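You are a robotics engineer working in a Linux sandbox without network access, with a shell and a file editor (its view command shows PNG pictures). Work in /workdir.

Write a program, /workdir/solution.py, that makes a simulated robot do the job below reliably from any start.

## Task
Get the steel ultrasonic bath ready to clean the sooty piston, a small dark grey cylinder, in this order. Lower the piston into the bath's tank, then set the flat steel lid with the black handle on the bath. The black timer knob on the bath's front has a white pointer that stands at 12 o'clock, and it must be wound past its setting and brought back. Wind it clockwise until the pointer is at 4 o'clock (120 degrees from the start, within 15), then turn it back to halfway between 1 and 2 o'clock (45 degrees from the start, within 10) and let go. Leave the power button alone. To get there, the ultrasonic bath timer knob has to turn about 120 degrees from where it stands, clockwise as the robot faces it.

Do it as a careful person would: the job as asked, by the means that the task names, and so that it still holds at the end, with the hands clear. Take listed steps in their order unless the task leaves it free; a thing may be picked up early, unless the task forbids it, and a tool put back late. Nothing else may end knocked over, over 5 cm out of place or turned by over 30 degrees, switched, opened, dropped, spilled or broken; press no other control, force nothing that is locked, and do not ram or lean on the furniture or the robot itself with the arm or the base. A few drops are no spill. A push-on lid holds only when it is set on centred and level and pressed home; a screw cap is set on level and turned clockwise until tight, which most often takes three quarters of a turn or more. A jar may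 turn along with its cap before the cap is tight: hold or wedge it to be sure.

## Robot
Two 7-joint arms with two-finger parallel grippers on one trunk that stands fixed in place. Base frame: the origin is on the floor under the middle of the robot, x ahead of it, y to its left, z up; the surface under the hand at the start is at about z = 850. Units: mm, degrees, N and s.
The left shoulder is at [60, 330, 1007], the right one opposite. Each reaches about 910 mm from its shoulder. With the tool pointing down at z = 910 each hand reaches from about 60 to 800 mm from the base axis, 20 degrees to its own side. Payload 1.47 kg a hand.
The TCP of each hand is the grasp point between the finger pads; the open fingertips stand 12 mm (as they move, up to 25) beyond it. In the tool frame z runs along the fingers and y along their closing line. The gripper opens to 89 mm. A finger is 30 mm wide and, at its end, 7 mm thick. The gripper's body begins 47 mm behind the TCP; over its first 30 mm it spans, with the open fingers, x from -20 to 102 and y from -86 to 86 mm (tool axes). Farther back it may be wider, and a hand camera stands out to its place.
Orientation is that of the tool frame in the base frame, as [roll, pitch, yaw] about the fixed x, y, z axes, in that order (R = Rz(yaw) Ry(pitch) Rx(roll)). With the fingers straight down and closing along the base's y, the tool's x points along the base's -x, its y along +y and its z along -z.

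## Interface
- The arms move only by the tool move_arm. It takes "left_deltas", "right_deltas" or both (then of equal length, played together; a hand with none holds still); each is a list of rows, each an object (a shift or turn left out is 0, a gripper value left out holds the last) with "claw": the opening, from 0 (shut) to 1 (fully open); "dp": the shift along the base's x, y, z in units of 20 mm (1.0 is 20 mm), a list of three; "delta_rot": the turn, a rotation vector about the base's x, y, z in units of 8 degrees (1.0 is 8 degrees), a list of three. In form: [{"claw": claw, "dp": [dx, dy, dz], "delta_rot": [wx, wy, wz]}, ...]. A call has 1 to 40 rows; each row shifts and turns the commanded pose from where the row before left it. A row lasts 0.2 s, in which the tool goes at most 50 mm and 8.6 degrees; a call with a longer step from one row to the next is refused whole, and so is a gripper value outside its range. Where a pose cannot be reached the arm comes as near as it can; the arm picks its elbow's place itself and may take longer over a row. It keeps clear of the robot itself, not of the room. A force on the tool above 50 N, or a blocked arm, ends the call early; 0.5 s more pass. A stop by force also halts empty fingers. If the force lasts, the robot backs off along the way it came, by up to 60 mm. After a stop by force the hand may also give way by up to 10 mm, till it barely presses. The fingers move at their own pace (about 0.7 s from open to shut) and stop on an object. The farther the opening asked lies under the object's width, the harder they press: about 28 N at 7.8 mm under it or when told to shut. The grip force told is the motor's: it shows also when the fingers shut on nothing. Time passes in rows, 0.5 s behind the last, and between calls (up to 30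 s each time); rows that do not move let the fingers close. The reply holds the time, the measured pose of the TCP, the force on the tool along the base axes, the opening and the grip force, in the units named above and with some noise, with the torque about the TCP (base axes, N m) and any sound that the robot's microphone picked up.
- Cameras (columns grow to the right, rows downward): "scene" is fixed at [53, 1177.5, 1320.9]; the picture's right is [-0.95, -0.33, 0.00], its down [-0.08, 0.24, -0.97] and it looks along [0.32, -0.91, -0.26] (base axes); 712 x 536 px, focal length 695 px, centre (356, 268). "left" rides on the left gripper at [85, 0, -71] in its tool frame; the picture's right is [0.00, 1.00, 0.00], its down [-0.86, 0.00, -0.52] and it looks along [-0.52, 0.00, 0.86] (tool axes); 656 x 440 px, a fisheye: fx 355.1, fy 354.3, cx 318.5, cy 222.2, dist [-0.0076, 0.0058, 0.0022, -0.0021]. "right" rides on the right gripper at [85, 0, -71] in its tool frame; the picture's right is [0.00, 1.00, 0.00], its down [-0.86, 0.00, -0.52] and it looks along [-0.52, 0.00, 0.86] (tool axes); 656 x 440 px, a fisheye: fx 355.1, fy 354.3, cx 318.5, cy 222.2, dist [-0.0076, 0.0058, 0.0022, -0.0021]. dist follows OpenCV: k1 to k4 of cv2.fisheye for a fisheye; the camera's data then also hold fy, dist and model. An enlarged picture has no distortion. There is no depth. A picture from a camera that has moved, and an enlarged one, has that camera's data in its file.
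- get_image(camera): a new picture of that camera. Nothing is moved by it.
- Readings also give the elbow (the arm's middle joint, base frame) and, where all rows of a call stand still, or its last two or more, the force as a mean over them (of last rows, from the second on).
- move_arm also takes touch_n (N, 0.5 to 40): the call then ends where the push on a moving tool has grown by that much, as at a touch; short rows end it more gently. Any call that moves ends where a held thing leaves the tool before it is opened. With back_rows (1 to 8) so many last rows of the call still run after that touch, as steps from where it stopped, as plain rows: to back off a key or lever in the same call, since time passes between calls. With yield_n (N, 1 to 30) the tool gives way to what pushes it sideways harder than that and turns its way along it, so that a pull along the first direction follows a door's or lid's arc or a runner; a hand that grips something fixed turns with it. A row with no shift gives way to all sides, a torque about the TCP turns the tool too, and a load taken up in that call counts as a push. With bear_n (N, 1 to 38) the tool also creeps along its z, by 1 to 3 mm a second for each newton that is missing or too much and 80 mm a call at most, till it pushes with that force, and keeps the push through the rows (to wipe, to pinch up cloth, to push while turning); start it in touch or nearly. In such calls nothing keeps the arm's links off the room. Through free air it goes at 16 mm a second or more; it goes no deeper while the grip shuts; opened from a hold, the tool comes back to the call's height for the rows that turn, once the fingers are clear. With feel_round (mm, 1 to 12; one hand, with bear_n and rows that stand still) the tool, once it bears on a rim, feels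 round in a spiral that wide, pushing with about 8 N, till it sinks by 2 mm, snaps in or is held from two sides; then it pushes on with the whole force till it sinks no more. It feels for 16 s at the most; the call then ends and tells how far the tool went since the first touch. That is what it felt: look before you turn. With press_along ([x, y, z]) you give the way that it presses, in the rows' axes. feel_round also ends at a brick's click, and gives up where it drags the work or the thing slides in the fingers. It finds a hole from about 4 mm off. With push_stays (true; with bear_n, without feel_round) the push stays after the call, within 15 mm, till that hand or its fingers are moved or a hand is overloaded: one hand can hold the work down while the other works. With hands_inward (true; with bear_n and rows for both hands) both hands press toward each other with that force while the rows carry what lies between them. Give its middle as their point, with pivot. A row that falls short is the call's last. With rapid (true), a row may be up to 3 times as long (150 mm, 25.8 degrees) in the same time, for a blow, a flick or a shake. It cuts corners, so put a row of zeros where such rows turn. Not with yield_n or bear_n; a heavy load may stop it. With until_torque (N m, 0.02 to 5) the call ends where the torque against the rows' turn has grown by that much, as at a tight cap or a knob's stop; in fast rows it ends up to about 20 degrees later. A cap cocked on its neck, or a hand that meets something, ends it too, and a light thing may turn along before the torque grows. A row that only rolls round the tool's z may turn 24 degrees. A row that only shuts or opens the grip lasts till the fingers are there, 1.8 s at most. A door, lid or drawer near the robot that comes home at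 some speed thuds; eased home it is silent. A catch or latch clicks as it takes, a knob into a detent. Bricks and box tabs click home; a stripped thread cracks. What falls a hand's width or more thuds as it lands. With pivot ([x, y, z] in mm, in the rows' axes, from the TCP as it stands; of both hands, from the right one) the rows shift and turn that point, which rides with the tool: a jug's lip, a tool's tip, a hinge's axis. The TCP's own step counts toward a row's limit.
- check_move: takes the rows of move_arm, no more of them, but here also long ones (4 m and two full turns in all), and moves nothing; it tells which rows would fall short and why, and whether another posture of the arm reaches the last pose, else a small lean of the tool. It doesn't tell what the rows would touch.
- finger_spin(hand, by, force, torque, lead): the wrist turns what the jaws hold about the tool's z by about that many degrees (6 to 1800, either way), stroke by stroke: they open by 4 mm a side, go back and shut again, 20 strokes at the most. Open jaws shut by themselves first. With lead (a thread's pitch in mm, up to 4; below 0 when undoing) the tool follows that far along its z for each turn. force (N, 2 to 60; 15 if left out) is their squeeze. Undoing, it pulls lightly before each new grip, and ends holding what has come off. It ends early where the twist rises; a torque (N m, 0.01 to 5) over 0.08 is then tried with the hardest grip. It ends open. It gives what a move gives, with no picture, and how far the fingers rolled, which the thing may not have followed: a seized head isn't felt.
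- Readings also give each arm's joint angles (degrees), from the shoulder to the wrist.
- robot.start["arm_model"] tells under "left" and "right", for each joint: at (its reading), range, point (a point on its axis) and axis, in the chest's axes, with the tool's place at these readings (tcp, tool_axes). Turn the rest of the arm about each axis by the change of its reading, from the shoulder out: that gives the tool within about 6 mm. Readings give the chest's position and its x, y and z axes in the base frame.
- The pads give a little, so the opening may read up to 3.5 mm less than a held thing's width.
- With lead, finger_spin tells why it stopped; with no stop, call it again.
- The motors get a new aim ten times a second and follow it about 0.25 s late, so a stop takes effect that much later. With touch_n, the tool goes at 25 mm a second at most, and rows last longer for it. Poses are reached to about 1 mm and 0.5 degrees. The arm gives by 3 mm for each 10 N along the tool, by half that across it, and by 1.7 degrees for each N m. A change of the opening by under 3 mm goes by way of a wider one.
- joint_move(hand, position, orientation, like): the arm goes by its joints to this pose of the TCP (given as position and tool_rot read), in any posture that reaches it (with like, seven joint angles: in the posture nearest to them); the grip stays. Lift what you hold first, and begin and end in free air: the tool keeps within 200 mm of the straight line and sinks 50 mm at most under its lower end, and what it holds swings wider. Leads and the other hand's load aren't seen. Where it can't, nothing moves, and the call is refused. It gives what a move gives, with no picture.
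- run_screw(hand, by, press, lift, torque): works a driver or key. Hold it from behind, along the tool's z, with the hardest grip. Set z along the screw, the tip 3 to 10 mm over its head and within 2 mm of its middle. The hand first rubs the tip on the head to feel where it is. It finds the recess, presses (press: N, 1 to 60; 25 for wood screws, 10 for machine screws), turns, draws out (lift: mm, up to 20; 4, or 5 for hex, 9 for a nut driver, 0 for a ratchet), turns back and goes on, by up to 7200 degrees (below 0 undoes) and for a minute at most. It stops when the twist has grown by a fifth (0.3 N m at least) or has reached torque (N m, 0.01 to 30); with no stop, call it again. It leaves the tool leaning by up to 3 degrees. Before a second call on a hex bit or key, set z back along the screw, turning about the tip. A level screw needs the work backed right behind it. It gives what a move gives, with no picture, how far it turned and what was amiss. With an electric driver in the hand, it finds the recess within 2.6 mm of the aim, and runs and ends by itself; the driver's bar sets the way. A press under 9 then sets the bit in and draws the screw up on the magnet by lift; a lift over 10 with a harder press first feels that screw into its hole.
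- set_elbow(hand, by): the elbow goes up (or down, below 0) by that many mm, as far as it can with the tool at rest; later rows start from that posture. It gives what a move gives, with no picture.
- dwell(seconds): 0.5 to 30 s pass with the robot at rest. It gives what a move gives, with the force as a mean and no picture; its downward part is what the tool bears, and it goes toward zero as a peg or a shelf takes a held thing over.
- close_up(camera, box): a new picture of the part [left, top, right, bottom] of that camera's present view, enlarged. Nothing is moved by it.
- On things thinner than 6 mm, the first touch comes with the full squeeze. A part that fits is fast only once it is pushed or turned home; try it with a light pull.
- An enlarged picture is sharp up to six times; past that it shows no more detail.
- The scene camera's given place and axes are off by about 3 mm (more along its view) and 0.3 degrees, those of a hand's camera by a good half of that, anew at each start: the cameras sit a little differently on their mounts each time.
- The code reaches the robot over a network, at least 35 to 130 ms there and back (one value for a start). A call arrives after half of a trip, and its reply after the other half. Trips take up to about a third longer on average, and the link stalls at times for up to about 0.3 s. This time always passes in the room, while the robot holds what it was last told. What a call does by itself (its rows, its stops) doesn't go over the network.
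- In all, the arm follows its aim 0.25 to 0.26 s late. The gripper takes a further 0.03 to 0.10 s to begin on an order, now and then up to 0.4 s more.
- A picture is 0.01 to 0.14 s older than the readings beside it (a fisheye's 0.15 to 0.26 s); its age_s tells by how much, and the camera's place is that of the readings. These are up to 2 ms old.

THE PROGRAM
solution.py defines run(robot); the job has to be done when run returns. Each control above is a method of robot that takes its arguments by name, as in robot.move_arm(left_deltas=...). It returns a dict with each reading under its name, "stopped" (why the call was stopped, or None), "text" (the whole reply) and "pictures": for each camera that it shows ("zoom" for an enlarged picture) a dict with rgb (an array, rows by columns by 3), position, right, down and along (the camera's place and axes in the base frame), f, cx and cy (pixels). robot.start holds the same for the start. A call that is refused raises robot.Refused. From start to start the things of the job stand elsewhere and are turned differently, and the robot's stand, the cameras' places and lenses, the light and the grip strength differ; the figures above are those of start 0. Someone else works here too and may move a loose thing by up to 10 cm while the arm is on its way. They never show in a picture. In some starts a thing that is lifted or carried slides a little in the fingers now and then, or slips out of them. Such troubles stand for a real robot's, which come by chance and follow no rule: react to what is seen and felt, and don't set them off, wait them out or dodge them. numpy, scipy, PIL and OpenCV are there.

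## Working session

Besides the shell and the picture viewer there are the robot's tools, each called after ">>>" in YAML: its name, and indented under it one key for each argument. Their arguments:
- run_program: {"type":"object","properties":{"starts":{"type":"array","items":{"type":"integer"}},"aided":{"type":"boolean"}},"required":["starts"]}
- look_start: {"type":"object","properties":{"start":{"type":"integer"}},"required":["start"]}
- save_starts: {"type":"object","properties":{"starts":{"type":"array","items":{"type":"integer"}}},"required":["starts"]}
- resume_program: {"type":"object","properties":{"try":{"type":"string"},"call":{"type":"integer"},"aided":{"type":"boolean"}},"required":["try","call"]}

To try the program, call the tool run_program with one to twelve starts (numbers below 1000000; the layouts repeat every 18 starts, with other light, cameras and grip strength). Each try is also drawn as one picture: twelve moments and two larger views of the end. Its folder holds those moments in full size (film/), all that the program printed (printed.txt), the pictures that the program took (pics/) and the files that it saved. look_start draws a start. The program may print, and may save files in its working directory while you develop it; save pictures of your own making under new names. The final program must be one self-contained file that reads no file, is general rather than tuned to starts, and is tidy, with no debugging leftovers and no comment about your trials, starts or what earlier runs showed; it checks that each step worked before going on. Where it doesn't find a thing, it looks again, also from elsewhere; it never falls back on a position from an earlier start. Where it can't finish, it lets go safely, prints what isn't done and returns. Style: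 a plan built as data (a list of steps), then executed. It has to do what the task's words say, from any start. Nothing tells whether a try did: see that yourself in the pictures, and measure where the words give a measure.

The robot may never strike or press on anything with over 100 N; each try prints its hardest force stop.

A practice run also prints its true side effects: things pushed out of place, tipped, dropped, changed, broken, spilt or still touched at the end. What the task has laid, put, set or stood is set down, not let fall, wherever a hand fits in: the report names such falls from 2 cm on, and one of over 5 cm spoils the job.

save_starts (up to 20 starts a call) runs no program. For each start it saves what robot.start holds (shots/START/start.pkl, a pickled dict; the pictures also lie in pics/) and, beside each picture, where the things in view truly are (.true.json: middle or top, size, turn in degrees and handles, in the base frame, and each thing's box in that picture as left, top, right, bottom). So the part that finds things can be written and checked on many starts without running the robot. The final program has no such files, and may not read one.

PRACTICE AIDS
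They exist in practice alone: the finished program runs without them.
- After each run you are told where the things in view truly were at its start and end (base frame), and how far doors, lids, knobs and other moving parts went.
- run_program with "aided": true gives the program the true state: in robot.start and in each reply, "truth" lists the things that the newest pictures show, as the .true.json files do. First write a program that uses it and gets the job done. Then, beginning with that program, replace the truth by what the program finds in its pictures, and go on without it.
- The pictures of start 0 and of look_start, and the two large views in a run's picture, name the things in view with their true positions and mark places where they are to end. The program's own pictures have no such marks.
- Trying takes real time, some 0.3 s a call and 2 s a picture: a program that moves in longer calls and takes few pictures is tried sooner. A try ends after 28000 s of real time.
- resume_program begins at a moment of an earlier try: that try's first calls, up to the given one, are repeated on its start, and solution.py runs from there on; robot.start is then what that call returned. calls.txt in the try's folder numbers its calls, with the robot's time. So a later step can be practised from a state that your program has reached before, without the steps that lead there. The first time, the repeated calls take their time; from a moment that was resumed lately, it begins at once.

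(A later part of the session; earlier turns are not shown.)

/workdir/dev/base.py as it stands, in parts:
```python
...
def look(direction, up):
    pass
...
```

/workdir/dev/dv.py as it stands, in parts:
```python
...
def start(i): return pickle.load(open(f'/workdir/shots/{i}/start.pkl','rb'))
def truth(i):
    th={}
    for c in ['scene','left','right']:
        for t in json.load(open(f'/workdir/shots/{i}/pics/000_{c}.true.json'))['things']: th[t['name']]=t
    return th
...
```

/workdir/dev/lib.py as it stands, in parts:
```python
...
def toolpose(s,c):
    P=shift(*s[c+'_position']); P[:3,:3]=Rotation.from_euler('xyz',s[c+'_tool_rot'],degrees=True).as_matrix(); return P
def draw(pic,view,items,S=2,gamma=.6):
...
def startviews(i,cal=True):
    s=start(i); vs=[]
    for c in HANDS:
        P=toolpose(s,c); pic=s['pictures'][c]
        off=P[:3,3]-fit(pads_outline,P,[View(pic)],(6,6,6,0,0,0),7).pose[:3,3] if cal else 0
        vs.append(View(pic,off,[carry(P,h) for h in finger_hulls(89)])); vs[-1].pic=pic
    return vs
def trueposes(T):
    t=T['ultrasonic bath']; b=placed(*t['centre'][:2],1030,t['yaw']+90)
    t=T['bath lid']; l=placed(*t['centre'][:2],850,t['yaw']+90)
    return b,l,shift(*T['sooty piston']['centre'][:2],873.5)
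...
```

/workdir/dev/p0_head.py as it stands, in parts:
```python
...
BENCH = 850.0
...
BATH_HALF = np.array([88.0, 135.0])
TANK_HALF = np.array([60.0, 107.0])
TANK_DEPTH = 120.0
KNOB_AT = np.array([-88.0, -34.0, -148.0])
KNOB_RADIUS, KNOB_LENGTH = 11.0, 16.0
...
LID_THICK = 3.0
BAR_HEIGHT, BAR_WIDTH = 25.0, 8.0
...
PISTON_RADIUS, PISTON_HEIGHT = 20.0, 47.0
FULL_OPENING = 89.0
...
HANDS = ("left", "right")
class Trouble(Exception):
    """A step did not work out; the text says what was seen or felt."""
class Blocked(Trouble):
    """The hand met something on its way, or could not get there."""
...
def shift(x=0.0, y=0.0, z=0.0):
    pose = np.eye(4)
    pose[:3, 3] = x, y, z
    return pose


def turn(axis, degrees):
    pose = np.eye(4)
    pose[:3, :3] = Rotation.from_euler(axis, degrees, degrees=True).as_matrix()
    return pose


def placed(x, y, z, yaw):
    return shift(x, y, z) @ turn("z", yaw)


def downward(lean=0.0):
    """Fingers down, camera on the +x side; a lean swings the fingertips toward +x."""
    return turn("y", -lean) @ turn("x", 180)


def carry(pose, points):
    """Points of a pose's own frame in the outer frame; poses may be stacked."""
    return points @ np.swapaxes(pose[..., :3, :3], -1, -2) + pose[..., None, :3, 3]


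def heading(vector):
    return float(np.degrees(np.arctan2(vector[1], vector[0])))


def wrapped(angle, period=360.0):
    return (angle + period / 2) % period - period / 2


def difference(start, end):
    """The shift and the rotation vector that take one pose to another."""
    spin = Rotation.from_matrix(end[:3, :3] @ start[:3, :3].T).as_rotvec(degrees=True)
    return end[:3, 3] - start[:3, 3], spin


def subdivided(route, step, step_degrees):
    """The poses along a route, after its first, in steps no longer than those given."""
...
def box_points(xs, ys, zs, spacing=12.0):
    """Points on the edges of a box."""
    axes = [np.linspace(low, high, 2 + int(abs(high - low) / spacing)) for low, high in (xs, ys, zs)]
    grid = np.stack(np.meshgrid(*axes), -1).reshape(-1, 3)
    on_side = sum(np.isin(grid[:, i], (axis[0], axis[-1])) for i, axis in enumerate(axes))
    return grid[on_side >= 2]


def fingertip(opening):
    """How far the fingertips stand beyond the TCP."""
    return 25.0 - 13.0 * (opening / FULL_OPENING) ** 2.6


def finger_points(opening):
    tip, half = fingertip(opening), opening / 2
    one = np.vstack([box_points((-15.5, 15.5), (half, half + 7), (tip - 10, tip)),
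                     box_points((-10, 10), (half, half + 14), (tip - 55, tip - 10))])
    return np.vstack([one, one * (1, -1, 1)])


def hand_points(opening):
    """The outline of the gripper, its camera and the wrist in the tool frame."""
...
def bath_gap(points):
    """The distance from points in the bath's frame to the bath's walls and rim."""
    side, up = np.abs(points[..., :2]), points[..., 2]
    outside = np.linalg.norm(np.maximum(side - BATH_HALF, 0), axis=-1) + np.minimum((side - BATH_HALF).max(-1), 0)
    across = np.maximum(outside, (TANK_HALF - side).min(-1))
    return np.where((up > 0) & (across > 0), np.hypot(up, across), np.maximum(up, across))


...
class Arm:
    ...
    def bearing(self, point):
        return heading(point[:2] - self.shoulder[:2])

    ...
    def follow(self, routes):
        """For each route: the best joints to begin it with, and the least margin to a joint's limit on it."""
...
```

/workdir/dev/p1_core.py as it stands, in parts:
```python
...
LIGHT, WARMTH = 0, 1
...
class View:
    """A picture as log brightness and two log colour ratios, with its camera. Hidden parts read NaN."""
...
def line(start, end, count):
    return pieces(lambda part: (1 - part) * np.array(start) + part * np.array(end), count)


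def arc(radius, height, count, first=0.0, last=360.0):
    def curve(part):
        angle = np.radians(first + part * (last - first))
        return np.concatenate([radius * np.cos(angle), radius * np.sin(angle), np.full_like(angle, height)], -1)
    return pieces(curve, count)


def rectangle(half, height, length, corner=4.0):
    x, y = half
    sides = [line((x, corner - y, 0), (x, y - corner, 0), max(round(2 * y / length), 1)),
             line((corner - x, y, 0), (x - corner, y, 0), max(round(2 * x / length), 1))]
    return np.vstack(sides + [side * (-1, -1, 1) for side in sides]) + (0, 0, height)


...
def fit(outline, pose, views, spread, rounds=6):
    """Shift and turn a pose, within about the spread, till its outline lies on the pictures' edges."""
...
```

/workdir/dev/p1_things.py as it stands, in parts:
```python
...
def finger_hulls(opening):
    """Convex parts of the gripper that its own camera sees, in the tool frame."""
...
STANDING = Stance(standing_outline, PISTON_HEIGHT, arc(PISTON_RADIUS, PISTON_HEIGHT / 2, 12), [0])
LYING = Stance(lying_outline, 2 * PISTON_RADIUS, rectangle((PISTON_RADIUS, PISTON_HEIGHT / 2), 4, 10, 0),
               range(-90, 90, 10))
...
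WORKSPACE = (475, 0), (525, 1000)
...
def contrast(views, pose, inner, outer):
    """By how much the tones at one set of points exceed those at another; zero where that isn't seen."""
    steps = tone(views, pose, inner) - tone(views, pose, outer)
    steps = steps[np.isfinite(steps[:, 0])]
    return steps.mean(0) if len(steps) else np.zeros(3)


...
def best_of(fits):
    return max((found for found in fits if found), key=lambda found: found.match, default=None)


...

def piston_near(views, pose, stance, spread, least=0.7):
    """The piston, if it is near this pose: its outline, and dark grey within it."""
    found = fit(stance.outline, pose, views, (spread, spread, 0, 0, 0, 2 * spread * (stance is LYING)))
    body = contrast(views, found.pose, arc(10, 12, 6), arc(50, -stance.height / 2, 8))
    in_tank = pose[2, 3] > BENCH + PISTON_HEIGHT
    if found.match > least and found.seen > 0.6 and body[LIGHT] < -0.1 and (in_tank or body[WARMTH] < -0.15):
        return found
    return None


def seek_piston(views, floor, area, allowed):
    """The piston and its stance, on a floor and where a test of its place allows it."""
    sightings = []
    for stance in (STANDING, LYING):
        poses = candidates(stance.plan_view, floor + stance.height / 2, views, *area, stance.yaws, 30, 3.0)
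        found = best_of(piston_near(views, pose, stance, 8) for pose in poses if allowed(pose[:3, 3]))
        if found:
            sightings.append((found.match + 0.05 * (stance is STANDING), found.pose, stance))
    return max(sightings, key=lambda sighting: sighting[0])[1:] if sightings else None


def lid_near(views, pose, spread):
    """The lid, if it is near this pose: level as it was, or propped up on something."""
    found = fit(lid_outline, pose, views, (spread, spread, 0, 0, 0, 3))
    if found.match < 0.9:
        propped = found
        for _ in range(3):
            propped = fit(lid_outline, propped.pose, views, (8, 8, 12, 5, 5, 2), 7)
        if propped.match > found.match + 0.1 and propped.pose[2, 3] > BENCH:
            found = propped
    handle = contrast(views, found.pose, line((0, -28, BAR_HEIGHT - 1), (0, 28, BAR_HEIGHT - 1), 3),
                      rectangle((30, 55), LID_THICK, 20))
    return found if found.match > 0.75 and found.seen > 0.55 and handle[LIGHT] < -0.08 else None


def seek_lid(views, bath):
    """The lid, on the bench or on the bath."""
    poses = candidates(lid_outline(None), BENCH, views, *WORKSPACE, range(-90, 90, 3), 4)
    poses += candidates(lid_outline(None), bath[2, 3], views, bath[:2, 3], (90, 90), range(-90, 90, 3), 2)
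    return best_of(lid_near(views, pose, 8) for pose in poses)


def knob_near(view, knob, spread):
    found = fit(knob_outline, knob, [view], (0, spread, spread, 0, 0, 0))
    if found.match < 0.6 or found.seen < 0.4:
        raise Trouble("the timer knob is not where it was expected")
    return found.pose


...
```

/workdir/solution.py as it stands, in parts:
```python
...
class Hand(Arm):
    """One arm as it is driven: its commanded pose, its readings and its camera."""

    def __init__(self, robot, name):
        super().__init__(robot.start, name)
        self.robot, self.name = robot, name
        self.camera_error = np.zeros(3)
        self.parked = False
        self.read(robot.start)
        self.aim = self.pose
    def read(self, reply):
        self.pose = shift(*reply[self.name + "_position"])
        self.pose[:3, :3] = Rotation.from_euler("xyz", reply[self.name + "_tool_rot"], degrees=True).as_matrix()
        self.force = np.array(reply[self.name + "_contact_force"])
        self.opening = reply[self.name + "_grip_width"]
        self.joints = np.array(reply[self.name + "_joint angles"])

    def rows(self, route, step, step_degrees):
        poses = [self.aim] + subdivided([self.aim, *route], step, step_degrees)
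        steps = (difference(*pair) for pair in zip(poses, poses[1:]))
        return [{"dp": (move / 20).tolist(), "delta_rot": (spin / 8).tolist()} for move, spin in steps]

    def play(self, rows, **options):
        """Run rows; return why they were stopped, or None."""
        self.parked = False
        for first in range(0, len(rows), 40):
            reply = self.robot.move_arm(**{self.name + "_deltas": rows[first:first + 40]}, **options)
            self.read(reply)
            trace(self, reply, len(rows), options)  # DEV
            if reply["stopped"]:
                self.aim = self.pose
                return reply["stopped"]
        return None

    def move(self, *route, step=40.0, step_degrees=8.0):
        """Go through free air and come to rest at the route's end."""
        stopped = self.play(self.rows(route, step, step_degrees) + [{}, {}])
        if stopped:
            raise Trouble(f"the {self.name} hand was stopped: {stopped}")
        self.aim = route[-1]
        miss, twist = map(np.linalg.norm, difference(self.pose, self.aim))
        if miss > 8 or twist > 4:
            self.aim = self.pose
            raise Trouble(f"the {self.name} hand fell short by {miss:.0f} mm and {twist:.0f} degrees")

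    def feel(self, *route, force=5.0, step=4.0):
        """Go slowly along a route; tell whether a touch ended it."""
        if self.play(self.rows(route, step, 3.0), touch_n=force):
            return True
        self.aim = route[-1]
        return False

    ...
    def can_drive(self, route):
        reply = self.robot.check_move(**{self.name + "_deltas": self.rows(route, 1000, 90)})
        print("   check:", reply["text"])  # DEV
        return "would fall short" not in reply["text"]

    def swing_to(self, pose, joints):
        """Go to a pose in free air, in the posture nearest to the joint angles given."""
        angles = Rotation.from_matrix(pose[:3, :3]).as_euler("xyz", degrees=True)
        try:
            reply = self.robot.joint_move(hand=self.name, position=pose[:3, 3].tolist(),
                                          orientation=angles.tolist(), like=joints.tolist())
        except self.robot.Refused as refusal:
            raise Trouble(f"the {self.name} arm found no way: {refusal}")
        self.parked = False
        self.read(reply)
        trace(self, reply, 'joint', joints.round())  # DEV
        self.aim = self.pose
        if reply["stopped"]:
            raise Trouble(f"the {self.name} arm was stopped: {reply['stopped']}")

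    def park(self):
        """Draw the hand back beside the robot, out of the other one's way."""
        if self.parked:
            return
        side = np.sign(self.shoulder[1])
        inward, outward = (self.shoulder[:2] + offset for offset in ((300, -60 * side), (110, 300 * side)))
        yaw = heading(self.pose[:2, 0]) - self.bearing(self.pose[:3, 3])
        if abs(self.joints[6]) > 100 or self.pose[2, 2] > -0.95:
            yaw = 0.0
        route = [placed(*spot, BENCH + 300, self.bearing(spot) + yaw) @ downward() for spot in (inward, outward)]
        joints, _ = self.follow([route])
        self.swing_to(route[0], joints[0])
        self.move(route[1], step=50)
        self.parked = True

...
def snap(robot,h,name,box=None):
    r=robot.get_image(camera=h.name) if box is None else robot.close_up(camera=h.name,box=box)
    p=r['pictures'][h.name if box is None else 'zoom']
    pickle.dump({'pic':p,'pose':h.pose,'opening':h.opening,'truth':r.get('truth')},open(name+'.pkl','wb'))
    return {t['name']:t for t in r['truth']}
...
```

```bash
cd /workdir/dev; python - <<'E'
s=open('p1_things.py').read()
old=s[s.index('def piston_near'):s.index('def seek_piston')]
new='''def piston_coloured(views, pose, stance):
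    """Darker than what is round it and, on the brown bench, greyer."""
    body = contrast(views, pose, arc(10, 12, 6), arc(50, -stance.height / 2, 8))
    return body[LIGHT] < -0.1 and (pose[2, 3] > BENCH + PISTON_HEIGHT or body[WARMTH] < -0.15)


def piston_near(views, pose, stance, spread, least=0.7):
    found = fit(stance.outline, pose, views, (spread, spread, 0, 0, 0, 2 * spread * (stance is LYING)))
    return found if found.match > least and found.seen > 0.6 and piston_coloured(views, found.pose, stance) else None


'''
s=s.replace(old,new)
s=s.replace('''        found = best_of(piston_near(views, pose, stance, 8) for pose in poses if allowed(pose[:3, 3]))
''','''        found = best_of(piston_near(views, pose, stance, 8) for pose in poses
                        if allowed(pose[:3, 3]) and piston_coloured(views, pose, stance))
''')
old=s[s.index('def lid_near'):s.index('def seek_lid')]
new='''def lid_near(views, pose, spread):
    """The lid, if it is near this pose: as level as that, or propped up on something."""
    found = fit(lid_outline, pose, views, (spread, spread, 0, 0, 0, 3))
    plate = rectangle((30, 55), LID_THICK, 20)
    if 0.3 < found.match < 0.9:
        propped = found
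        for _ in range(2):
            propped = fit(lid_outline, propped.pose, views, (8, 8, 12, 5, 5, 2), 7)
        if propped.match > found.match + 0.1 and propped.pose[2, 3] > BENCH:
            found = propped
    bar = line((0, -28, BAR_HEIGHT - 1), (0, 28, BAR_HEIGHT - 1), 3)
    has_handle = contrast(views, found.pose, bar, plate)[LIGHT] < -0.08
    return found if found.match > 0.75 and found.seen > 0.55 and has_handle else None


'''
s=s.replace(old,new)
open('p1_things.py','w').write(s)
E
cat > p2_hand.py <<'E'


# ---------------------------------------------------------------- driving a hand

READY_HEIGHT = BENCH + 290


def raised(pose, by):
    return shift(z=by) @ pose


def backed(pose, by):
    return pose @ shift(z=-by)


def ready_above(pose):
    return raised(pose, max(READY_HEIGHT - pose[2, 3], 0))


class Hand(Arm):
    """One arm as it is driven: its commanded pose, its readings and its camera."""

    def __init__(self, robot, name):
        super().__init__(robot.start, name)
        self.robot, self.name = robot, name
        self.camera_error = np.zeros(3)
        self.parked = False
        self.read(robot.start)
        self.aim = self.pose

    def call(self, control, **arguments):
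        try:
            return getattr(self.robot, control)(**arguments)
        except self.robot.Refused as refusal:
            raise Blocked(f"{control} was refused for the {self.name} hand: {refusal}") from None

    def read(self, reply):
        self.pose = shift(*reply[self.name + "_position"])
        self.pose[:3, :3] = Rotation.from_euler("xyz", reply[self.name + "_tool_rot"], degrees=True).as_matrix()
        self.force = np.array(reply[self.name + "_contact_force"])
        self.opening = reply[self.name + "_grip_width"]
        self.joints = np.array(reply[self.name + "_joint angles"])

    def calibrate(self, picture):
        """Measure how far the camera is from its given place, by where it sees the open fingers."""
        fingers = fit(pads_outline, self.pose, [View(picture)], (6, 6, 6, 0, 0, 0), 7)
        if fingers.match > 0.6:
            self.camera_error = (self.pose[:3, 3] - fingers.pose[:3, 3]) @ self.pose[:3, :3]

    def view(self, picture=None, held=()):
        """What the camera sees past the fingers and past what they hold."""
        picture = picture or self.call("get_image", camera=self.name)["pictures"][self.name]
        hidden = [carry(self.pose, part) for part in (*finger_hulls(self.opening), *held)]
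        return View(picture, self.pose[:3, :3] @ self.camera_error, hidden)

    def rows(self, route, step, step_degrees):
        poses = [self.aim] + subdivided([self.aim, *route], step, step_degrees)
        steps = (difference(*pair) for pair in zip(poses, poses[1:]))
        return [{"dp": (move / 20).tolist(), "delta_rot": (spin / 8).tolist()} for move, spin in steps]

    def play(self, rows, **options):
        """Run rows; return why they were stopped, or None."""
        self.parked = False
        for first in range(0, len(rows), 40):
            reply = self.call("move_arm", **{self.name + "_deltas": rows[first:first + 40]}, **options)
            self.read(reply)
            if reply["stopped"]:
                self.aim = self.pose
                if "left the tool" in reply["stopped"]:
                    raise Trouble(f"it slipped out of the {self.name} hand")
                return reply["stopped"]
        return None

    def move(self, *route, step=40.0, step_degrees=8.0):
        """Go through free air and come to rest at the route's end."""
        stopped = self.play(self.rows(route, step, step_degrees) + [{}, {}])
        if stopped:
            raise Blocked(f"the {self.name} hand was stopped: {stopped}")
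        self.aim = route[-1]
        miss, twist = map(np.linalg.norm, difference(self.pose, self.aim))
        if miss > 8 or twist > 4:
            self.aim = self.pose
            raise Blocked(f"the {self.name} hand fell short by {miss:.0f} mm and {twist:.0f} degrees")

    def feel(self, *route, force=5.0, step=4.0):
        """Go slowly along a route; tell whether a touch ended it."""
        if self.play(self.rows(route, step, 3.0), touch_n=force):
            return True
        self.aim = route[-1]
        return False

    def distance_to(self, pose):
        return np.linalg.norm(pose[:3, 3] - self.pose[:3, 3])

    def grip(self, opening):
        self.play([{"claw": opening / FULL_OPENING}])

    def holds(self, width, within=4.0):
        return abs(self.opening - width) < within

    def rest(self, seconds=0.5):
        self.read(self.call("dwell", seconds=seconds))

    def can_drive(self, route):
        reply = self.call("check_move", **{self.name + "_deltas": self.rows(route, 1000, 90)})
        return "would fall short" not in reply["text"]

    def swing_to(self, pose, joints):
        """Go to a pose in free air, in the posture nearest to the joint angles given."""
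        angles = Rotation.from_matrix(pose[:3, :3]).as_euler("xyz", degrees=True)
        reply = self.call("joint_move", hand=self.name, position=pose[:3, 3].tolist(),
                          orientation=angles.tolist(), like=joints.tolist())
        self.parked = False
        self.read(reply)
        self.aim = self.pose
        if reply["stopped"]:
            raise Blocked(f"the {self.name} arm was stopped: {reply['stopped']}")

    def withdraw(self):
        """Back out along the fingers, then go up to where the air is free."""
        rise = max(READY_HEIGHT - self.aim[2, 3], 0)
        if rise > 5:
            out = backed(self.aim, min(rise, 140))
            self.move(out, ready_above(out), step=25)

    def park(self):
        """Draw the hand back beside the robot, out of the other one's way."""
        if self.parked:
            return
        side = np.sign(self.shoulder[1])
        inward, outward = (self.shoulder[:2] + offset for offset in ((300, -60 * side), (110, 300 * side)))
        yaw = heading(self.pose[:2, 0]) - self.bearing(self.pose[:3, 3])
        if abs(self.joints[6]) > 100 or self.pose[2, 2] > -0.95:
            yaw = 0.0
        route = [placed(*spot, BENCH + 300, self.bearing(spot) + yaw) @ downward() for spot in (inward, outward)]
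        joints, _ = self.follow([route])
        self.swing_to(route[0], joints[0])
        self.move(route[1], step=50)
        self.parked = True
E
cat > p3_plan.py <<'E'


# ---------------------------------------------------------------- choosing grasps

# A way to handle a thing. Its route is a function of the bath's pose and the thing's, so that
# it can be laid anew after each closer look.
Way = namedtuple("Way", "hand kind route width clearance cost")
PistonRoute = namedtuple("PistonRoute", "ready hover take lift front over inside put")
LidRoute = namedtuple("LidRoute", "ready hover take clear lift front over low put")
KnobRoute = namedtuple("KnobRoute", "ready look take back forth")

PISTON_ROOM, PISTON_RELEASE = 26.0, 14.0
HANDLE_OPENING = 24.0
KNOB_OPENING = 2 * KNOB_RADIUS + 10
STROKE = 44.0


def gap_to_bath(bath, poses, points):
    return bath_gap(carry(np.linalg.inv(bath) @ np.array(poses), points)).min()


def ranked(ways, bath, thing, blocked):
    """The ways that the arms can follow, best first, each with the joints to begin it with."""
    rated = []
    for name in HANDS:
        own = [way for way in ways if way.hand.name == name and way.clearance > 2]
        if not own:
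            continue
        for way, joints, margin in zip(own, *own[0].hand.follow([list(way.route(bath, thing)) for way in own])):
            if margin > 2:
                score = np.sqrt(min(margin / 25, 1)) + np.sqrt(min(way.clearance / 12, 1))
                rated.append((score - way.cost - 0.5 * blocked[name, way.kind], way, joints))
    return [(way, joints) for _, way, joints in sorted(rated, key=lambda entry: -entry[0])]


def tank_spot(bath, hand, grasp, width, height):
    """Where on the tank's floor the piston, held by this grasp, leaves the most room, and that room."""
    points = carry(grasp, hand_points(width + PISTON_RELEASE))
    facing = wrapped(hand.bearing(bath[:3, 3]) - heading(bath[:3, 0]))
    spots = np.array([placed(x, y, height / 2 - TANK_DEPTH, yaw) for x, y, yaw in product(
        range(14, 37, 2), (-15, 0, 15), (0, facing / 2, facing, facing * 1.5))])
    behind = PISTON_RADIUS if height == PISTON_HEIGHT else PISTON_HEIGHT / 2
    room = np.minimum(bath_gap(carry(spots, points)).min(1), TANK_HALF[0] - behind - spots[:, 0, 3])
    reach = np.linalg.norm((bath @ spots)[:, :2, 3] - hand.shoulder[:2], axis=1)
    best = np.argmax(room - 0.02 * reach - 0.05 * np.abs(spots[:, 1, 3]))
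    return spots[best], room[best]


def piston_route(yaw, grasp, spot, bath, piston):
    take, put = piston @ turn("z", yaw) @ grasp, bath @ spot @ grasp
    over, facing = PISTON_HEIGHT / 2 + 25, heading(spot[:3, 0])
    return PistonRoute(
        ready=ready_above(take), hover=raised(take, 75), take=take,
        lift=raised(take, bath[2, 3] + over - piston[2, 3]),
        front=bath @ placed(-150, 0, over, facing) @ grasp,
        over=bath @ placed(-12, spot[1, 3], over, facing) @ turn("y", -6) @ grasp,
        inside=backed(put, 40), put=put)


def piston_ways(hands, bath, piston, stance):
    """Grasps from above, leaning so far that the hand's camera stays off the rim."""
    ways = []
    for hand, (lean, depth) in product(hands, ((13, 25), (17, 24), (21, 21), (24, 18), (28, 16))):
        grasp = shift(z=stance.height / 2 - depth) @ downward(lean) @ shift(lean / 2.2, 0, -fingertip(40))
        if stance is STANDING:
            ahead = hand.bearing(piston[:3, 3]) - heading(piston[:3, 0])
            grips = {2 * PISTON_RADIUS: [ahead + aside for aside in (0, -45, 45, -90, 90, -135, 135)]}
        else:
            grips = {PISTON_HEIGHT: [0, 180], 2 * PISTON_RADIUS: [-90, 90] if depth > PISTON_RADIUS + 3 else []}
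        for width, yaws in grips.items():
            spot, room = tank_spot(bath, hand, grasp, width, stance.height)
            points = hand_points(width + PISTON_ROOM)
            for number, yaw in enumerate(yaws):
                route = partial(piston_route, yaw, grasp, spot)
                take = route(bath, piston).take
                aside = wrapped(heading(take[:2, 0]) - hand.bearing(piston[:3, 3]))
                beside_bath = carry(np.linalg.inv(bath) @ take, points)[:, 0].max() > -BATH_HALF[0] - 15
                ways.append(Way(hand, ("piston", width, number), route, width,
                                clearance=min(room, gap_to_bath(bath, [take], points) / 2),
                                cost=lean / 100 + abs(aside) / 900 + 0.5 * beside_bath))
    return ways


def lid_grasp(side, tip, lean):
    """The deepest grasp of the handle that keeps the fingers off the plate, in the lid's frame."""
    grasp = shift(z=BAR_HEIGHT) @ turn("y", -tip) @ turn("z", side) @ downward(lean)
    lowest = carry(grasp, finger_points(HANDLE_OPENING))[:, 2].min()
    return grasp @ shift(z=(LID_THICK + 3.5 - lowest) / grasp[2, 2])


def lid_route(flip, grasp, shoulders, bath, lid):
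    """The lid comes in from the front and a little from the left, and is centred just over the rim."""
    take = lid @ turn("z", flip) @ grasp
    hover, low, put = backed(take, 110) @ shift(25), bath @ shift(z=8) @ grasp, bath @ grasp
    if lid[2, 3] > bath[2, 3] - 20:
        return LidRoute(ready_above(hover), hover, take, *[raised(take, 8)] * 4, low, put)
    away = min((lid[:2, 3] - shoulder[:2] for shoulder in shoulders), key=np.linalg.norm)
    away *= max(340 / np.linalg.norm(away) - 1, 0)
    level = placed(*(lid[:2, 3] + away), bath[2, 3] + 30, heading(lid[:3, 0]) + flip)
    return LidRoute(
        ready=ready_above(hover), hover=hover, take=take, clear=raised(take, 25), lift=level @ grasp,
        front=bath @ shift(-210, 25, 30) @ grasp, over=bath @ shift(0, 25, 30) @ grasp, low=low, put=put)


def lid_ways(hands, bath, lid):
    ways = []
    slants = (0, 0), (14, 0), (24, 0), (24, 12), (24, -12), (32, 0), (32, 12), (32, -12)
    for hand, flip, side, (tip, lean) in product(hands, (0, 180), (-90, 90), slants):
        route = partial(lid_route, flip, lid_grasp(side, tip, lean), [other.shoulder for other in hands])
        poses = route(bath, lid)
        swing = abs(wrapped(heading(lid[:3, 0]) + flip - heading(bath[:3, 0])))
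        if swing < 45 or lid[2, 3] < bath[2, 3] - 20:
            ways.append(Way(hand, ("lid", flip, side), route, BAR_WIDTH,
                            clearance=gap_to_bath(bath, [poses.take, poses.hover], hand_points(HANDLE_OPENING)),
                            cost=tip / 100 + abs(lean) / 100 + swing / 900))
    return ways


def knob_route(pitch, bath, knob):
    """The fingers come slanting from above; the camera, under them, faces the pointer."""
    grasp = downward(90 - pitch) @ turn("z", 180)
    fingers = carry(grasp, finger_points(2 * KNOB_RADIUS))
    grasp = shift(-3.5 - fingers[:, 0].max(), 0, -18 - fingers[:, 2].min()) @ grasp
    return KnobRoute(
        ready=ready_above(knob @ shift(-100) @ grasp), look=knob @ shift(-45) @ grasp, take=knob @ grasp,
        back=knob @ turn("x", -STROKE / 2) @ grasp, forth=knob @ turn("x", STROKE / 2) @ grasp)


def knob_ways(hands):
    return [Way(hand, ("knob", pitch), partial(knob_route, pitch), 2 * KNOB_RADIUS, 12, (pitch - 45) / 200)
            for hand, pitch in product(hands, (45, 52, 59, 66))]
E
cat > p4_job.py <<'E'


# ---------------------------------------------------------------- the steps

class Job:
    """What is known about the things, and the steps that handle them."""

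    def __init__(self, robot):
        self.hands = [Hand(robot, name) for name in HANDS]
        for hand in self.hands:
            hand.calibrate(robot.start["pictures"][hand.name])
        self.views = [hand.view(robot.start["pictures"][hand.name]) for hand in self.hands]
        self.bath = self.thing = self.stance = None
        self.way = None
        self.carrying = False
        self.blocked = Counter()

    @property
    def route(self):
        return self.way.route(self.bath, self.thing)

    def make_room_for(self, hand):
        for other in self.hands:
            if other is not hand:
                other.park()

    def begin(self, ways):
        """Choose a way of handling the thing and bring its hand to where it starts."""
        self.way = None
        for way, joints in ranked(ways, self.bath, self.thing, self.blocked)[:8]:
            route = way.route(self.bath, self.thing)
            self.make_room_for(way.hand)
            try:
                way.hand.swing_to(route.ready, joints)
            except Blocked:
                continue
            if way.hand.can_drive(route):
                self.way = way
                return way.hand
        raise Trouble("neither hand has a way to it")

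    def outlooks(self):
        """The latest wide views; then new ones, from other places high over the bench."""
        if self.views:
            yield self.views
        spots = [(hand, hand.shoulder[:2] + (ahead, aside * np.sign(hand.shoulder[1])), yaw * np.sign(hand.shoulder[1]))
                 for ahead, aside, yaw in ((270, -150, 0), (210, 150, 30), (400, -280, -35)) for hand in self.hands]
        if self.thing is not None:
            spots.sort(key=lambda spot: np.linalg.norm(spot[1] - self.thing[:2, 3]))
        for hand, place, yaw in spots:
            pose = placed(*place, BENCH + 380, yaw + 180) @ downward()
            try:
                self.make_room_for(hand)
                hand.swing_to(pose, hand.follow([[pose]])[0][0])
            except Blocked:
                continue
            self.views = [hand.view()]
            yield self.views

    def search(self, seek):
        for views in self.outlooks():
            found = seek(views)
            if found:
                return found
        raise Trouble("it is not to be seen from any side")

    def check_bath(self, view, least_seen):
        """Measure the bath anew in a close view."""
        found = fit(bath_outline, self.bath, [view], (8, 8, 0, 0, 0, 3))
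        if found.match < 0.3 or found.seen < least_seen:
            raise Trouble("the bath is not where it was seen")
        self.bath = found.pose

    def find_bath(self):
        self.bath = self.search(seek_bath).pose

    def find_piston(self):
        def off_bath(point):
            return (np.abs((point - self.bath[:3, 3]) @ self.bath[:3, :2]) > BATH_HALF + 17).any()
        self.thing, self.stance = self.search(partial(seek_piston, floor=BENCH, area=WORKSPACE, allowed=off_bath))

    def sight_piston(self, spread, least):
        found = piston_near([self.way.hand.view()], self.thing, self.stance, spread, least)
        if not found:
            raise Trouble("the piston is no longer where it was seen")
        self.thing = found.pose

    def close_on_thing(self):
        hand = self.way.hand
        hand.grip(0)
        hand.rest()
        if not hand.holds(self.way.width):
            raise Trouble(f"the fingers closed to {hand.opening:.0f} mm, not to {self.way.width:.0f}")

    def carry_on(self, *route, **pace):
        self.way.hand.move(*route, **pace)
        if not self.way.hand.holds(self.way.width):
            raise Trouble("it is no longer held as it was taken")

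    def pick_piston(self):
        hand = self.begin(piston_ways(self.hands, self.bath, self.thing, self.stance))
        hand.move(self.route.hover)
        self.sight_piston(10, 0.6)
        hand.grip(self.way.width + PISTON_ROOM)
        hand.move(raised(self.route.take, 40))
        if hand.feel(self.route.take, step=5):
            raise Blocked("the fingers met something beside the piston")
        self.sight_piston(6, 0.4)
        if hand.distance_to(self.route.take) > 3:
            hand.move(self.route.take, step=5)
        self.close_on_thing()
        self.carrying = True
        self.carry_on(self.route.lift, step=30)

    def lower_piston(self):
        hand, route = self.way.hand, self.route
        self.carry_on(route.front, route.over, step=30)
        piston = box_points((-25, 25), (-25, 25), (-30, 25))
        self.check_bath(hand.view(held=[carry(np.linalg.inv(route.take) @ self.thing, piston)]), 0.4)
        route = self.route
        touched = (hand.feel(route.over, route.inside, backed(route.put, 8), step=5)
                   or hand.feel(route.put, raised(route.put, -10), force=3, step=1.5))
        if not touched or hand.distance_to(route.put) > 18:
            raise Blocked("the piston did not come to rest on the tank's floor")
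        hand.grip(self.way.width + PISTON_RELEASE)
        self.carrying = False
        hand.move(backed(hand.aim, 40), route.over, step=15)
        hand.grip(FULL_OPENING)

    def check_piston(self):
        hand, route = self.way.hand, self.route
        if hand.distance_to(route.over) > 10:
            hand.move(ready_above(route.front), ready_above(route.over), route.over)
        view = hand.view()
        hand.move(ready_above(route.over), ready_above(route.front))

        def in_tank(point):
            return (np.abs((point - self.bath[:3, 3]) @ self.bath[:3, :2]) < TANK_HALF - 12).all()
        if not seek_piston([view], self.bath[2, 3] - TANK_DEPTH, (self.bath[:2, 3], (120, 120)), in_tank):
            raise Trouble("the piston is not to be seen in the tank")
        self.check_bath(view, 0.4)
        self.thing = self.bath @ shift(-280, 230)

    def find_lid(self):
        self.thing = self.search(partial(seek_lid, bath=self.bath)).pose

    def pick_lid(self):
        hand = self.begin(lid_ways(self.hands, self.bath, self.thing))
        hand.move(self.route.hover)
        found = lid_near([hand.view()], self.thing, 10)
        if not found:
            raise Trouble("the lid is no longer where it was seen")
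        self.thing = found.pose
        take = self.route.take
        hand.grip(HANDLE_OPENING)
        hand.move(backed(take, 40))
        if hand.feel(take):
            if hand.distance_to(take) > 8:
                raise Blocked("the fingers met something before they were round the handle")
            hand.move(backed(hand.aim, 3))
        found = fit(lid_outline, self.thing, [hand.view()], (6, 0, 0, 0, 0, 2))
        if found.match < 0.3:
            raise Trouble("the lid is not under the fingers")
        self.close_on_thing()
        self.carrying = True
        self.carry_on(self.route.clear, step=10)

    def set_lid(self):
        hand, route = self.way.hand, self.route
        self.carry_on(route.lift, route.front, route.over, step=25, step_degrees=6)
        sunk = raised(route.over, route.low[2, 3] - route.over[2, 3])
        touched = hand.feel(sunk, route.low, force=3) or hand.feel(raised(route.put, -10), step=1.5)
        if not touched or hand.pose[2, 3] > route.put[2, 3] + 18:
            raise Blocked("the lid did not come to rest on the rim")
        hand.grip(HANDLE_OPENING)
        self.carrying = False
        hand.move(backed(hand.aim, 40), step=15)
        hand.grip(FULL_OPENING)

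    def check_lid(self):
        hand, route = self.way.hand, self.route
        hand.move(backed(route.put, 120) @ shift(25))
        found = lid_near([hand.view()], self.bath, 10)
        hand.move(ready_above(raised(self.bath @ shift(-210) @ np.linalg.inv(self.bath) @ route.put, 100)))
        self.thing = self.bath
        if not found:
            raise Trouble("the lid is not to be seen square on the bath")
        miss, twist = difference(self.bath, found.pose)
        if np.linalg.norm(miss) > 6 or np.linalg.norm(twist) > 3:
            raise Trouble(f"the lid is off by {np.linalg.norm(miss):.0f} mm and {np.linalg.norm(twist):.0f} degrees")

    def reach_knob(self):
        self.thing = self.bath @ shift(*KNOB_AT)
        hand = self.begin(knob_ways(self.hands))
        hand.move(self.route.look)
        view = hand.view()
        self.check_bath(view, 0.15)
        self.thing = knob_near(view, self.bath @ shift(*KNOB_AT), 5)
        hand.grip(KNOB_OPENING)
        if hand.feel(self.route.take):
            if hand.distance_to(self.route.take) > 5:
                raise Blocked("the fingers met something before they were round the knob")
            self.thing = self.thing @ shift(-hand.distance_to(self.route.take) - 2.5)
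            hand.move(self.route.take)

    def roll_round_knob(self, angle):
        hand, knob = self.way.hand, self.thing
        grasp = np.linalg.inv(knob) @ self.route.take
        now = Rotation.from_matrix((np.linalg.inv(knob) @ hand.aim @ np.linalg.inv(grasp))[:3, :3])
        angles = np.linspace(now.as_rotvec(degrees=True)[0], angle, 2 + int(STROKE / 4))[1:]
        hand.move(*(knob @ turn("x", part) @ grasp for part in angles))

    def turn_knob(self, target):
        """Turn in strokes, reading the pointer after each with the fingers open."""
        hand = self.way.hand
        for _ in range(8):
            left = target - pointer_angle(hand.view(), self.thing)
            if abs(left) < 4:
                return
            stroke = left / np.ceil(abs(left) / STROKE)
            self.roll_round_knob(-stroke / 2)
            self.close_on_thing()
            self.roll_round_knob(stroke / 2)
            hand.grip(KNOB_OPENING)
        raise Trouble(f"the pointer stayed {abs(left):.0f} degrees from its mark")

    def leave_knob(self, target):
        hand = self.way.hand
        self.roll_round_knob(0)
        hand.move(self.route.look, step=10)
        angle = pointer_angle(hand.view(), self.thing)
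        if abs(angle - target) > 7:
            raise Trouble(f"the pointer stands at {angle:.0f} degrees")
        hand.move(self.route.ready)
        hand.grip(FULL_OPENING)

    def put_back(self):
        """Set what is held down where it was taken from, or else right below."""
        hand, route = self.way.hand, self.route
        try:
            hand.withdraw()
            over_bath = hand.distance_to(self.bath) < np.linalg.norm((ready_above(route.front) - self.bath)[:3, 3])
            hand.move(*[route.front] * int(over_bath), route.lift, raised(route.take, 25), step=25)
        except Blocked as trouble:
            print(f"On the way back: {trouble}.")
        hand.feel(raised(hand.aim, BENCH - hand.aim[2, 3]), force=4, step=5)

    def get_clear(self, trouble):
        """After a trouble: let go safely and bring the working hand up into free air."""
        self.views = []
        if self.way is None:
            return
        hand = self.way.hand
        self.blocked[hand.name, self.way.kind] += isinstance(trouble, Blocked)
        hand.rest(2.0)
        if self.carrying and hand.opening > 3:
            try:
                self.put_back()
            except Trouble as further:
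                print(f"While putting it back: {further}.")
        self.carrying = False
        try:
            hand.grip(min(max(hand.opening, self.way.width) + 12, FULL_OPENING))
            hand.withdraw()
            hand.grip(FULL_OPENING)
        except Trouble as further:
            print(f"While getting clear: {further}.")


# ---------------------------------------------------------------- the plan

Step = namedtuple("Step", "name action back_to")
WOUND, SETTING = 120.0, 45.0
TRIES = 5

PLAN = [
    Step("find the bath", Job.find_bath, "find the bath"),
    Step("find the piston", Job.find_piston, "find the piston"),
    Step("pick up the piston", Job.pick_piston, "find the piston"),
    Step("lower the piston into the tank", Job.lower_piston, "see the piston in the tank"),
    Step("see the piston in the tank", Job.check_piston, "find the piston"),
    Step("find the lid", Job.find_lid, "find the lid"),
    Step("pick up the lid", Job.pick_lid, "find the lid"),
    Step("set the lid on the bath", Job.set_lid, "find the lid"),
    Step("see the lid square on the bath", Job.check_lid, "find the lid"),
    Step("reach the timer knob", Job.reach_knob, "reach the timer knob"),
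    Step("wind the knob to 4 o'clock", partial(Job.turn_knob, target=WOUND), "reach the timer knob"),
    Step("turn the knob back to its setting", partial(Job.turn_knob, target=SETTING), "reach the timer knob"),
    Step("let go of the knob", partial(Job.leave_knob, target=SETTING), "reach the timer knob"),
]


def run(robot):
    job = Job(robot)
    names = [step.name for step in PLAN]
    failures, index = Counter(), 0
    while index < len(PLAN):
        step = PLAN[index]
        try:
            step.action(job)
            index += 1
        except Trouble as trouble:
            print(f"Could not {step.name}: {trouble}.")
            job.get_clear(trouble)
            failures[step.name] += 1
            index = names.index(step.back_to)
            if failures[step.name] >= TRIES:
                print("Not done: " + "; ".join(names[index:]) + ".")
                return
    print("Done: the piston is in the tank, the lid is on and the timer is set.")
E
cat > dev_tail.py <<'E'


# ================= DEV
import pickle, time
np.set_printoptions(precision=1, suppress=True, linewidth=200)
_S = dict(n=0, step='', truth={}, log=[], job=None)
def _log(*a): _S['log'].append(' '.join(map(str, a)))
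_call = Hand.call
def call(self, control, **kw):
    r = _call(self, control, **kw)
    if control == 'get_image':
        _S['truth'] = {t['name']: t for t in r.get('truth') or []}
    elif control == 'check_move':
        _log('    check', r['text'][:150])
    else:
        n = self.name; rows = kw.get(n + '_deltas', [])
        _log('  %6.1f' % r['time'], n[0], control[:5], len(rows), kw.get('touch_n', ''), np.array(r[n + '_position']), 'F', np.array(r[n + '_contact_force']), 'w', r[n + '_grip_width'], 'q', np.array(r[n + '_joint angles']).round().astype(int), r['stopped'] or '', r.get('heard') or '')
        _S['t'] = r['time']
    return r
Hand.call = call
_view = Hand.view
def view(self, picture=None, held=()):
    pic = picture or self.call('get_image', camera=self.name)['pictures'][self.name]
    v = _view(self, pic, held); j = _S['job']
    pickle.dump(dict(pic=pic, pose=self.pose, opening=self.opening, err=self.camera_error, held=held, truth=_S['truth'], step=_S['step'], hand=self.name, bath=j and j.bath, thing=j and j.thing), open('v%02d.pkl' % _S['n'], 'wb'))
    _log('  view', _S['n']); _S['n'] += 1
    return v
Hand.view = view
_judge = judge
def judge(o, p, v):
    f = _judge(o, p, v)
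    if _S['step'][:4] != 'find' and f.match > (.5 if 'see the pis' in _S['step'] and 'bath' not in o.__name__ else -9):
        _log('    fit', o.__name__[:-8], p[:3, 3], 'yaw %.1f tilt %.1f m %.2f s %.2f' % (heading(p[:, 0]), np.degrees(np.arccos(min(p[2, 2], 1))), f.match, f.seen))
    return f
_pa = pointer_angle
def pointer_angle(v, k):
    a = _pa(v, k); _log('    pointer %.1f' % a, _S['truth'].get('ultrasonic bath timer knob', {}).get('now')); _S.setdefault('ang', []).append(round(a)); return a
_begin = Job.begin
def begin(self, ways):
    h = _begin(self, ways); _log('    way', h.name, self.way.kind, 'clear %.1f cost %.2f' % (self.way.clearance, self.way.cost)); return h
Job.begin = begin
def _wrap(st):
    def act(job):
        _S['step'] = st.name; _S['job'] = job; _log('#', st.name); t = time.process_time()
        try: st.action(job)
        except Trouble as e: _log('!!', e); raise
        _log('    ok cpu %.1f' % (time.process_time() - t), 'bath', job.bath[:2, 3], '%.1f' % heading(job.bath[:, 0]), 'thing', None if job.thing is None else job.thing[:3, 3], 'lying' if job.stance is LYING else '')
    return st._replace(action=act)
PLAN = [_wrap(s) for s in PLAN]
_run = run
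def run(robot):
    try: _run(robot)
    finally:
        open('log.txt', 'w').write('\n'.join(_S['log'])); print('t', _S.get('t'), _S.get('ang'))
E
cat > mk.sh <<'E'
#!/bin/bash
cd /workdir/dev
cat p0_head.py p1_core.py p1_things.py p2_hand.py p3_plan.py p4_job.py $1 > /workdir/solution.py
python -m py_compile /workdir/solution.py && python -m pyflakes /workdir/solution.py 2>/dev/null; wc -l /workdir/solution.py
E
chmod +x mk.sh; ./mk.sh dev_tail.py
cat > t_plan.py <<'E'
import os; os.environ['PARTS']='p0_head p1_core p1_things p2_hand p3_plan'
from lib import *
import time,types
for i in range(18):
    r=types.SimpleNamespace(start=start(i)); H=[Hand(r,n) for n in HANDS]; b,l,p=trueposes(truth(i)); o=[]
    for ways,th in [(piston_ways(H,b,p,STANDING),p),(lid_ways(H,b,l),l),(lid_ways(H,b,b@shift(9,9)),b@shift(9,9)),(knob_ways(H),b@shift(*KNOB_AT))]+[(piston_ways(H,b,q,LYING),q) for q in [raised(p,-3.5)@turn('z',a) for a in (0,60,120)]]:
        R=ranked(ways,b,th,Counter())
        if not R: o.append('NONE'); continue
        w=R[0][0]; m=w.hand.follow([list(w.route(b,th))])[1][0]
        o.append('%s c%.0f m%.0f $%.2f n%d'%(w.hand.name[0],min(w.clearance,99),m,w.cost,len(R)))
    print(i,' | '.join(o),flush=True)
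E
timeout 550 python t_plan.py
```

```text
1199 /workdir/solution.py
0 l c14 m25 $0.13 n24 | l c99 m25 $0.02 n23 | l c33 m42 $0.14 n16 | l c12 m25 $0.00 n6 | l c9 m26 $0.16 n8 | l c9 m26 $0.17 n10 | l c9 m24 $0.13 n11
1 l c14 m58 $0.13 n20 | l c99 m20 $0.09 n17 | l c33 m42 $0.14 n16 | l c12 m26 $0.00 n6 | l c9 m56 $0.15 n6 | l c9 m53 $0.17 n6 | l c9 m58 $0.14 n8
2 l c14 m33 $0.13 n24 | l c99 m20 $0.04 n23 | l c33 m42 $0.14 n16 | l c12 m25 $0.00 n6 | l c9 m34 $0.16 n8 | l c9 m34 $0.16 n10 | l c9 m32 $0.13 n12
3 l c7 m24 $0.21 n9 | l c99 m26 $0.32 n14 | l c36 m23 $0.24 n11 | l c12 m57 $0.00 n8 | l c4 m24 $0.26 n4 | l c8 m9 $0.18 n4 | l c4 m24 $0.23 n4
4 r c5 m25 $0.24 n14 | r c80 m32 $0.41 n12 | r c38 m37 $0.32 n10 | l c12 m63 $0.00 n8 | r c2 m25 $0.26 n2 | r c2 m25 $0.28 n3 | r c2 m25 $0.33 n4
5 l c14 m43 $0.13 n12 | l c99 m49 $0.14 n17 | l c33 m34 $0.14 n14 | l c12 m19 $0.00 n4 | l c9 m35 $0.18 n6 | l c9 m41 $0.15 n6 | l c9 m42 $0.14 n5
6 r c14 m26 $0.28 n26 | r c99 m25 $0.15 n21 | r c33 m43 $0.14 n19 | l c12 m54 $0.00 n6 | r c9 m30 $0.32 n10 | r c9 m25 $0.28 n12 | r c9 m29 $0.31 n12
7 l c14 m44 $0.13 n12 | l c99 m45 $0.21 n19 | l c33 m25 $0.14 n14 | l c12 m26 $0.00 n6 | l c9 m40 $0.16 n6 | l c9 m40 $0.16 n6 | l c9 m44 $0.13 n4
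8 r c14 m20 $0.28 n25 | r c99 m52 $0.15 n30 | r c33 m44 $0.14 n19 | l c12 m55 $0.00 n6 | r c8 m24 $0.33 n9 | r c8 m24 $0.34 n9 | r c9 m14 $0.23 n8
9 l c14 m40 $0.13 n24 | l c99 m31 $0.19 n19 | l c33 m26 $0.14 n14 | l c12 m26 $0.00 n6 | l c9 m42 $0.17 n8 | l c9 m41 $0.16 n10 | l c9 m40 $0.13 n12
10 l c14 m57 $0.13 n23 | l c99 m24 $0.03 n20 | l c33 m57 $0.14 n14 | l c12 m19 $0.04 n4 | l c9 m58 $0.15 n8 | l c9 m57 $0.14 n11 | l c9 m58 $0.18 n8
11 l c14 m40 $0.13 n24 | l c99 m28 $0.02 n23 | l c33 m42 $0.14 n16 | l c12 m25 $0.00 n6 | l c9 m41 $0.16 n8 | l c9 m42 $0.17 n10 | l c9 m39 $0.13 n10
12 r c14 m29 $0.13 n28 | r c99 m41 $0.28 n21 | r c36 m48 $0.24 n18 | l c12 m60 $0.00 n8 | r c9 m29 $0.14 n12 | r c9 m32 $0.17 n12 | r c9 m30 $0.15 n12
13 l c14 m45 $0.13 n24 | l c89 m32 $0.00 n24 | l c33 m42 $0.14 n16 | l c12 m25 $0.00 n6 | l c9 m46 $0.16 n8 | l c9 m48 $0.17 n10 | l c9 m45 $0.14 n8
14 l c10 m20 $0.17 n26 | r c80 m34 $0.23 n27 | r c33 m36 $0.14 n22 | l c12 m69 $0.00 n7 | r c4 m33 $0.23 n12 | r c9 m42 $0.17 n9 | r c9 m49 $0.22 n11
15 r c14 m21 $0.13 n38 | l c99 m27 $0.33 n17 | l c33 m33 $0.14 n22 | l c12 m45 $0.00 n8 | r c9 m23 $0.15 n14 | r c9 m24 $0.18 n13 | r c9 m23 $0.15 n16
16 l c14 m54 $0.13 n23 | l c99 m25 $0.14 n21 | l c33 m26 $0.14 n14 | l c12 m26 $0.00 n6 | l c9 m55 $0.18 n8 | l c9 m55 $0.15 n10 | l c9 m55 $0.14 n9
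17 r c7 m16 $0.21 n14 | l c99 m29 $0.47 n11 | r c38 m37 $0.32 n10 | l c12 m63 $0.00 n8 | r c4 m16 $0.23 n4 | r c2 m24 $0.28 n4 | r c2 m25 $0.33 n4
```

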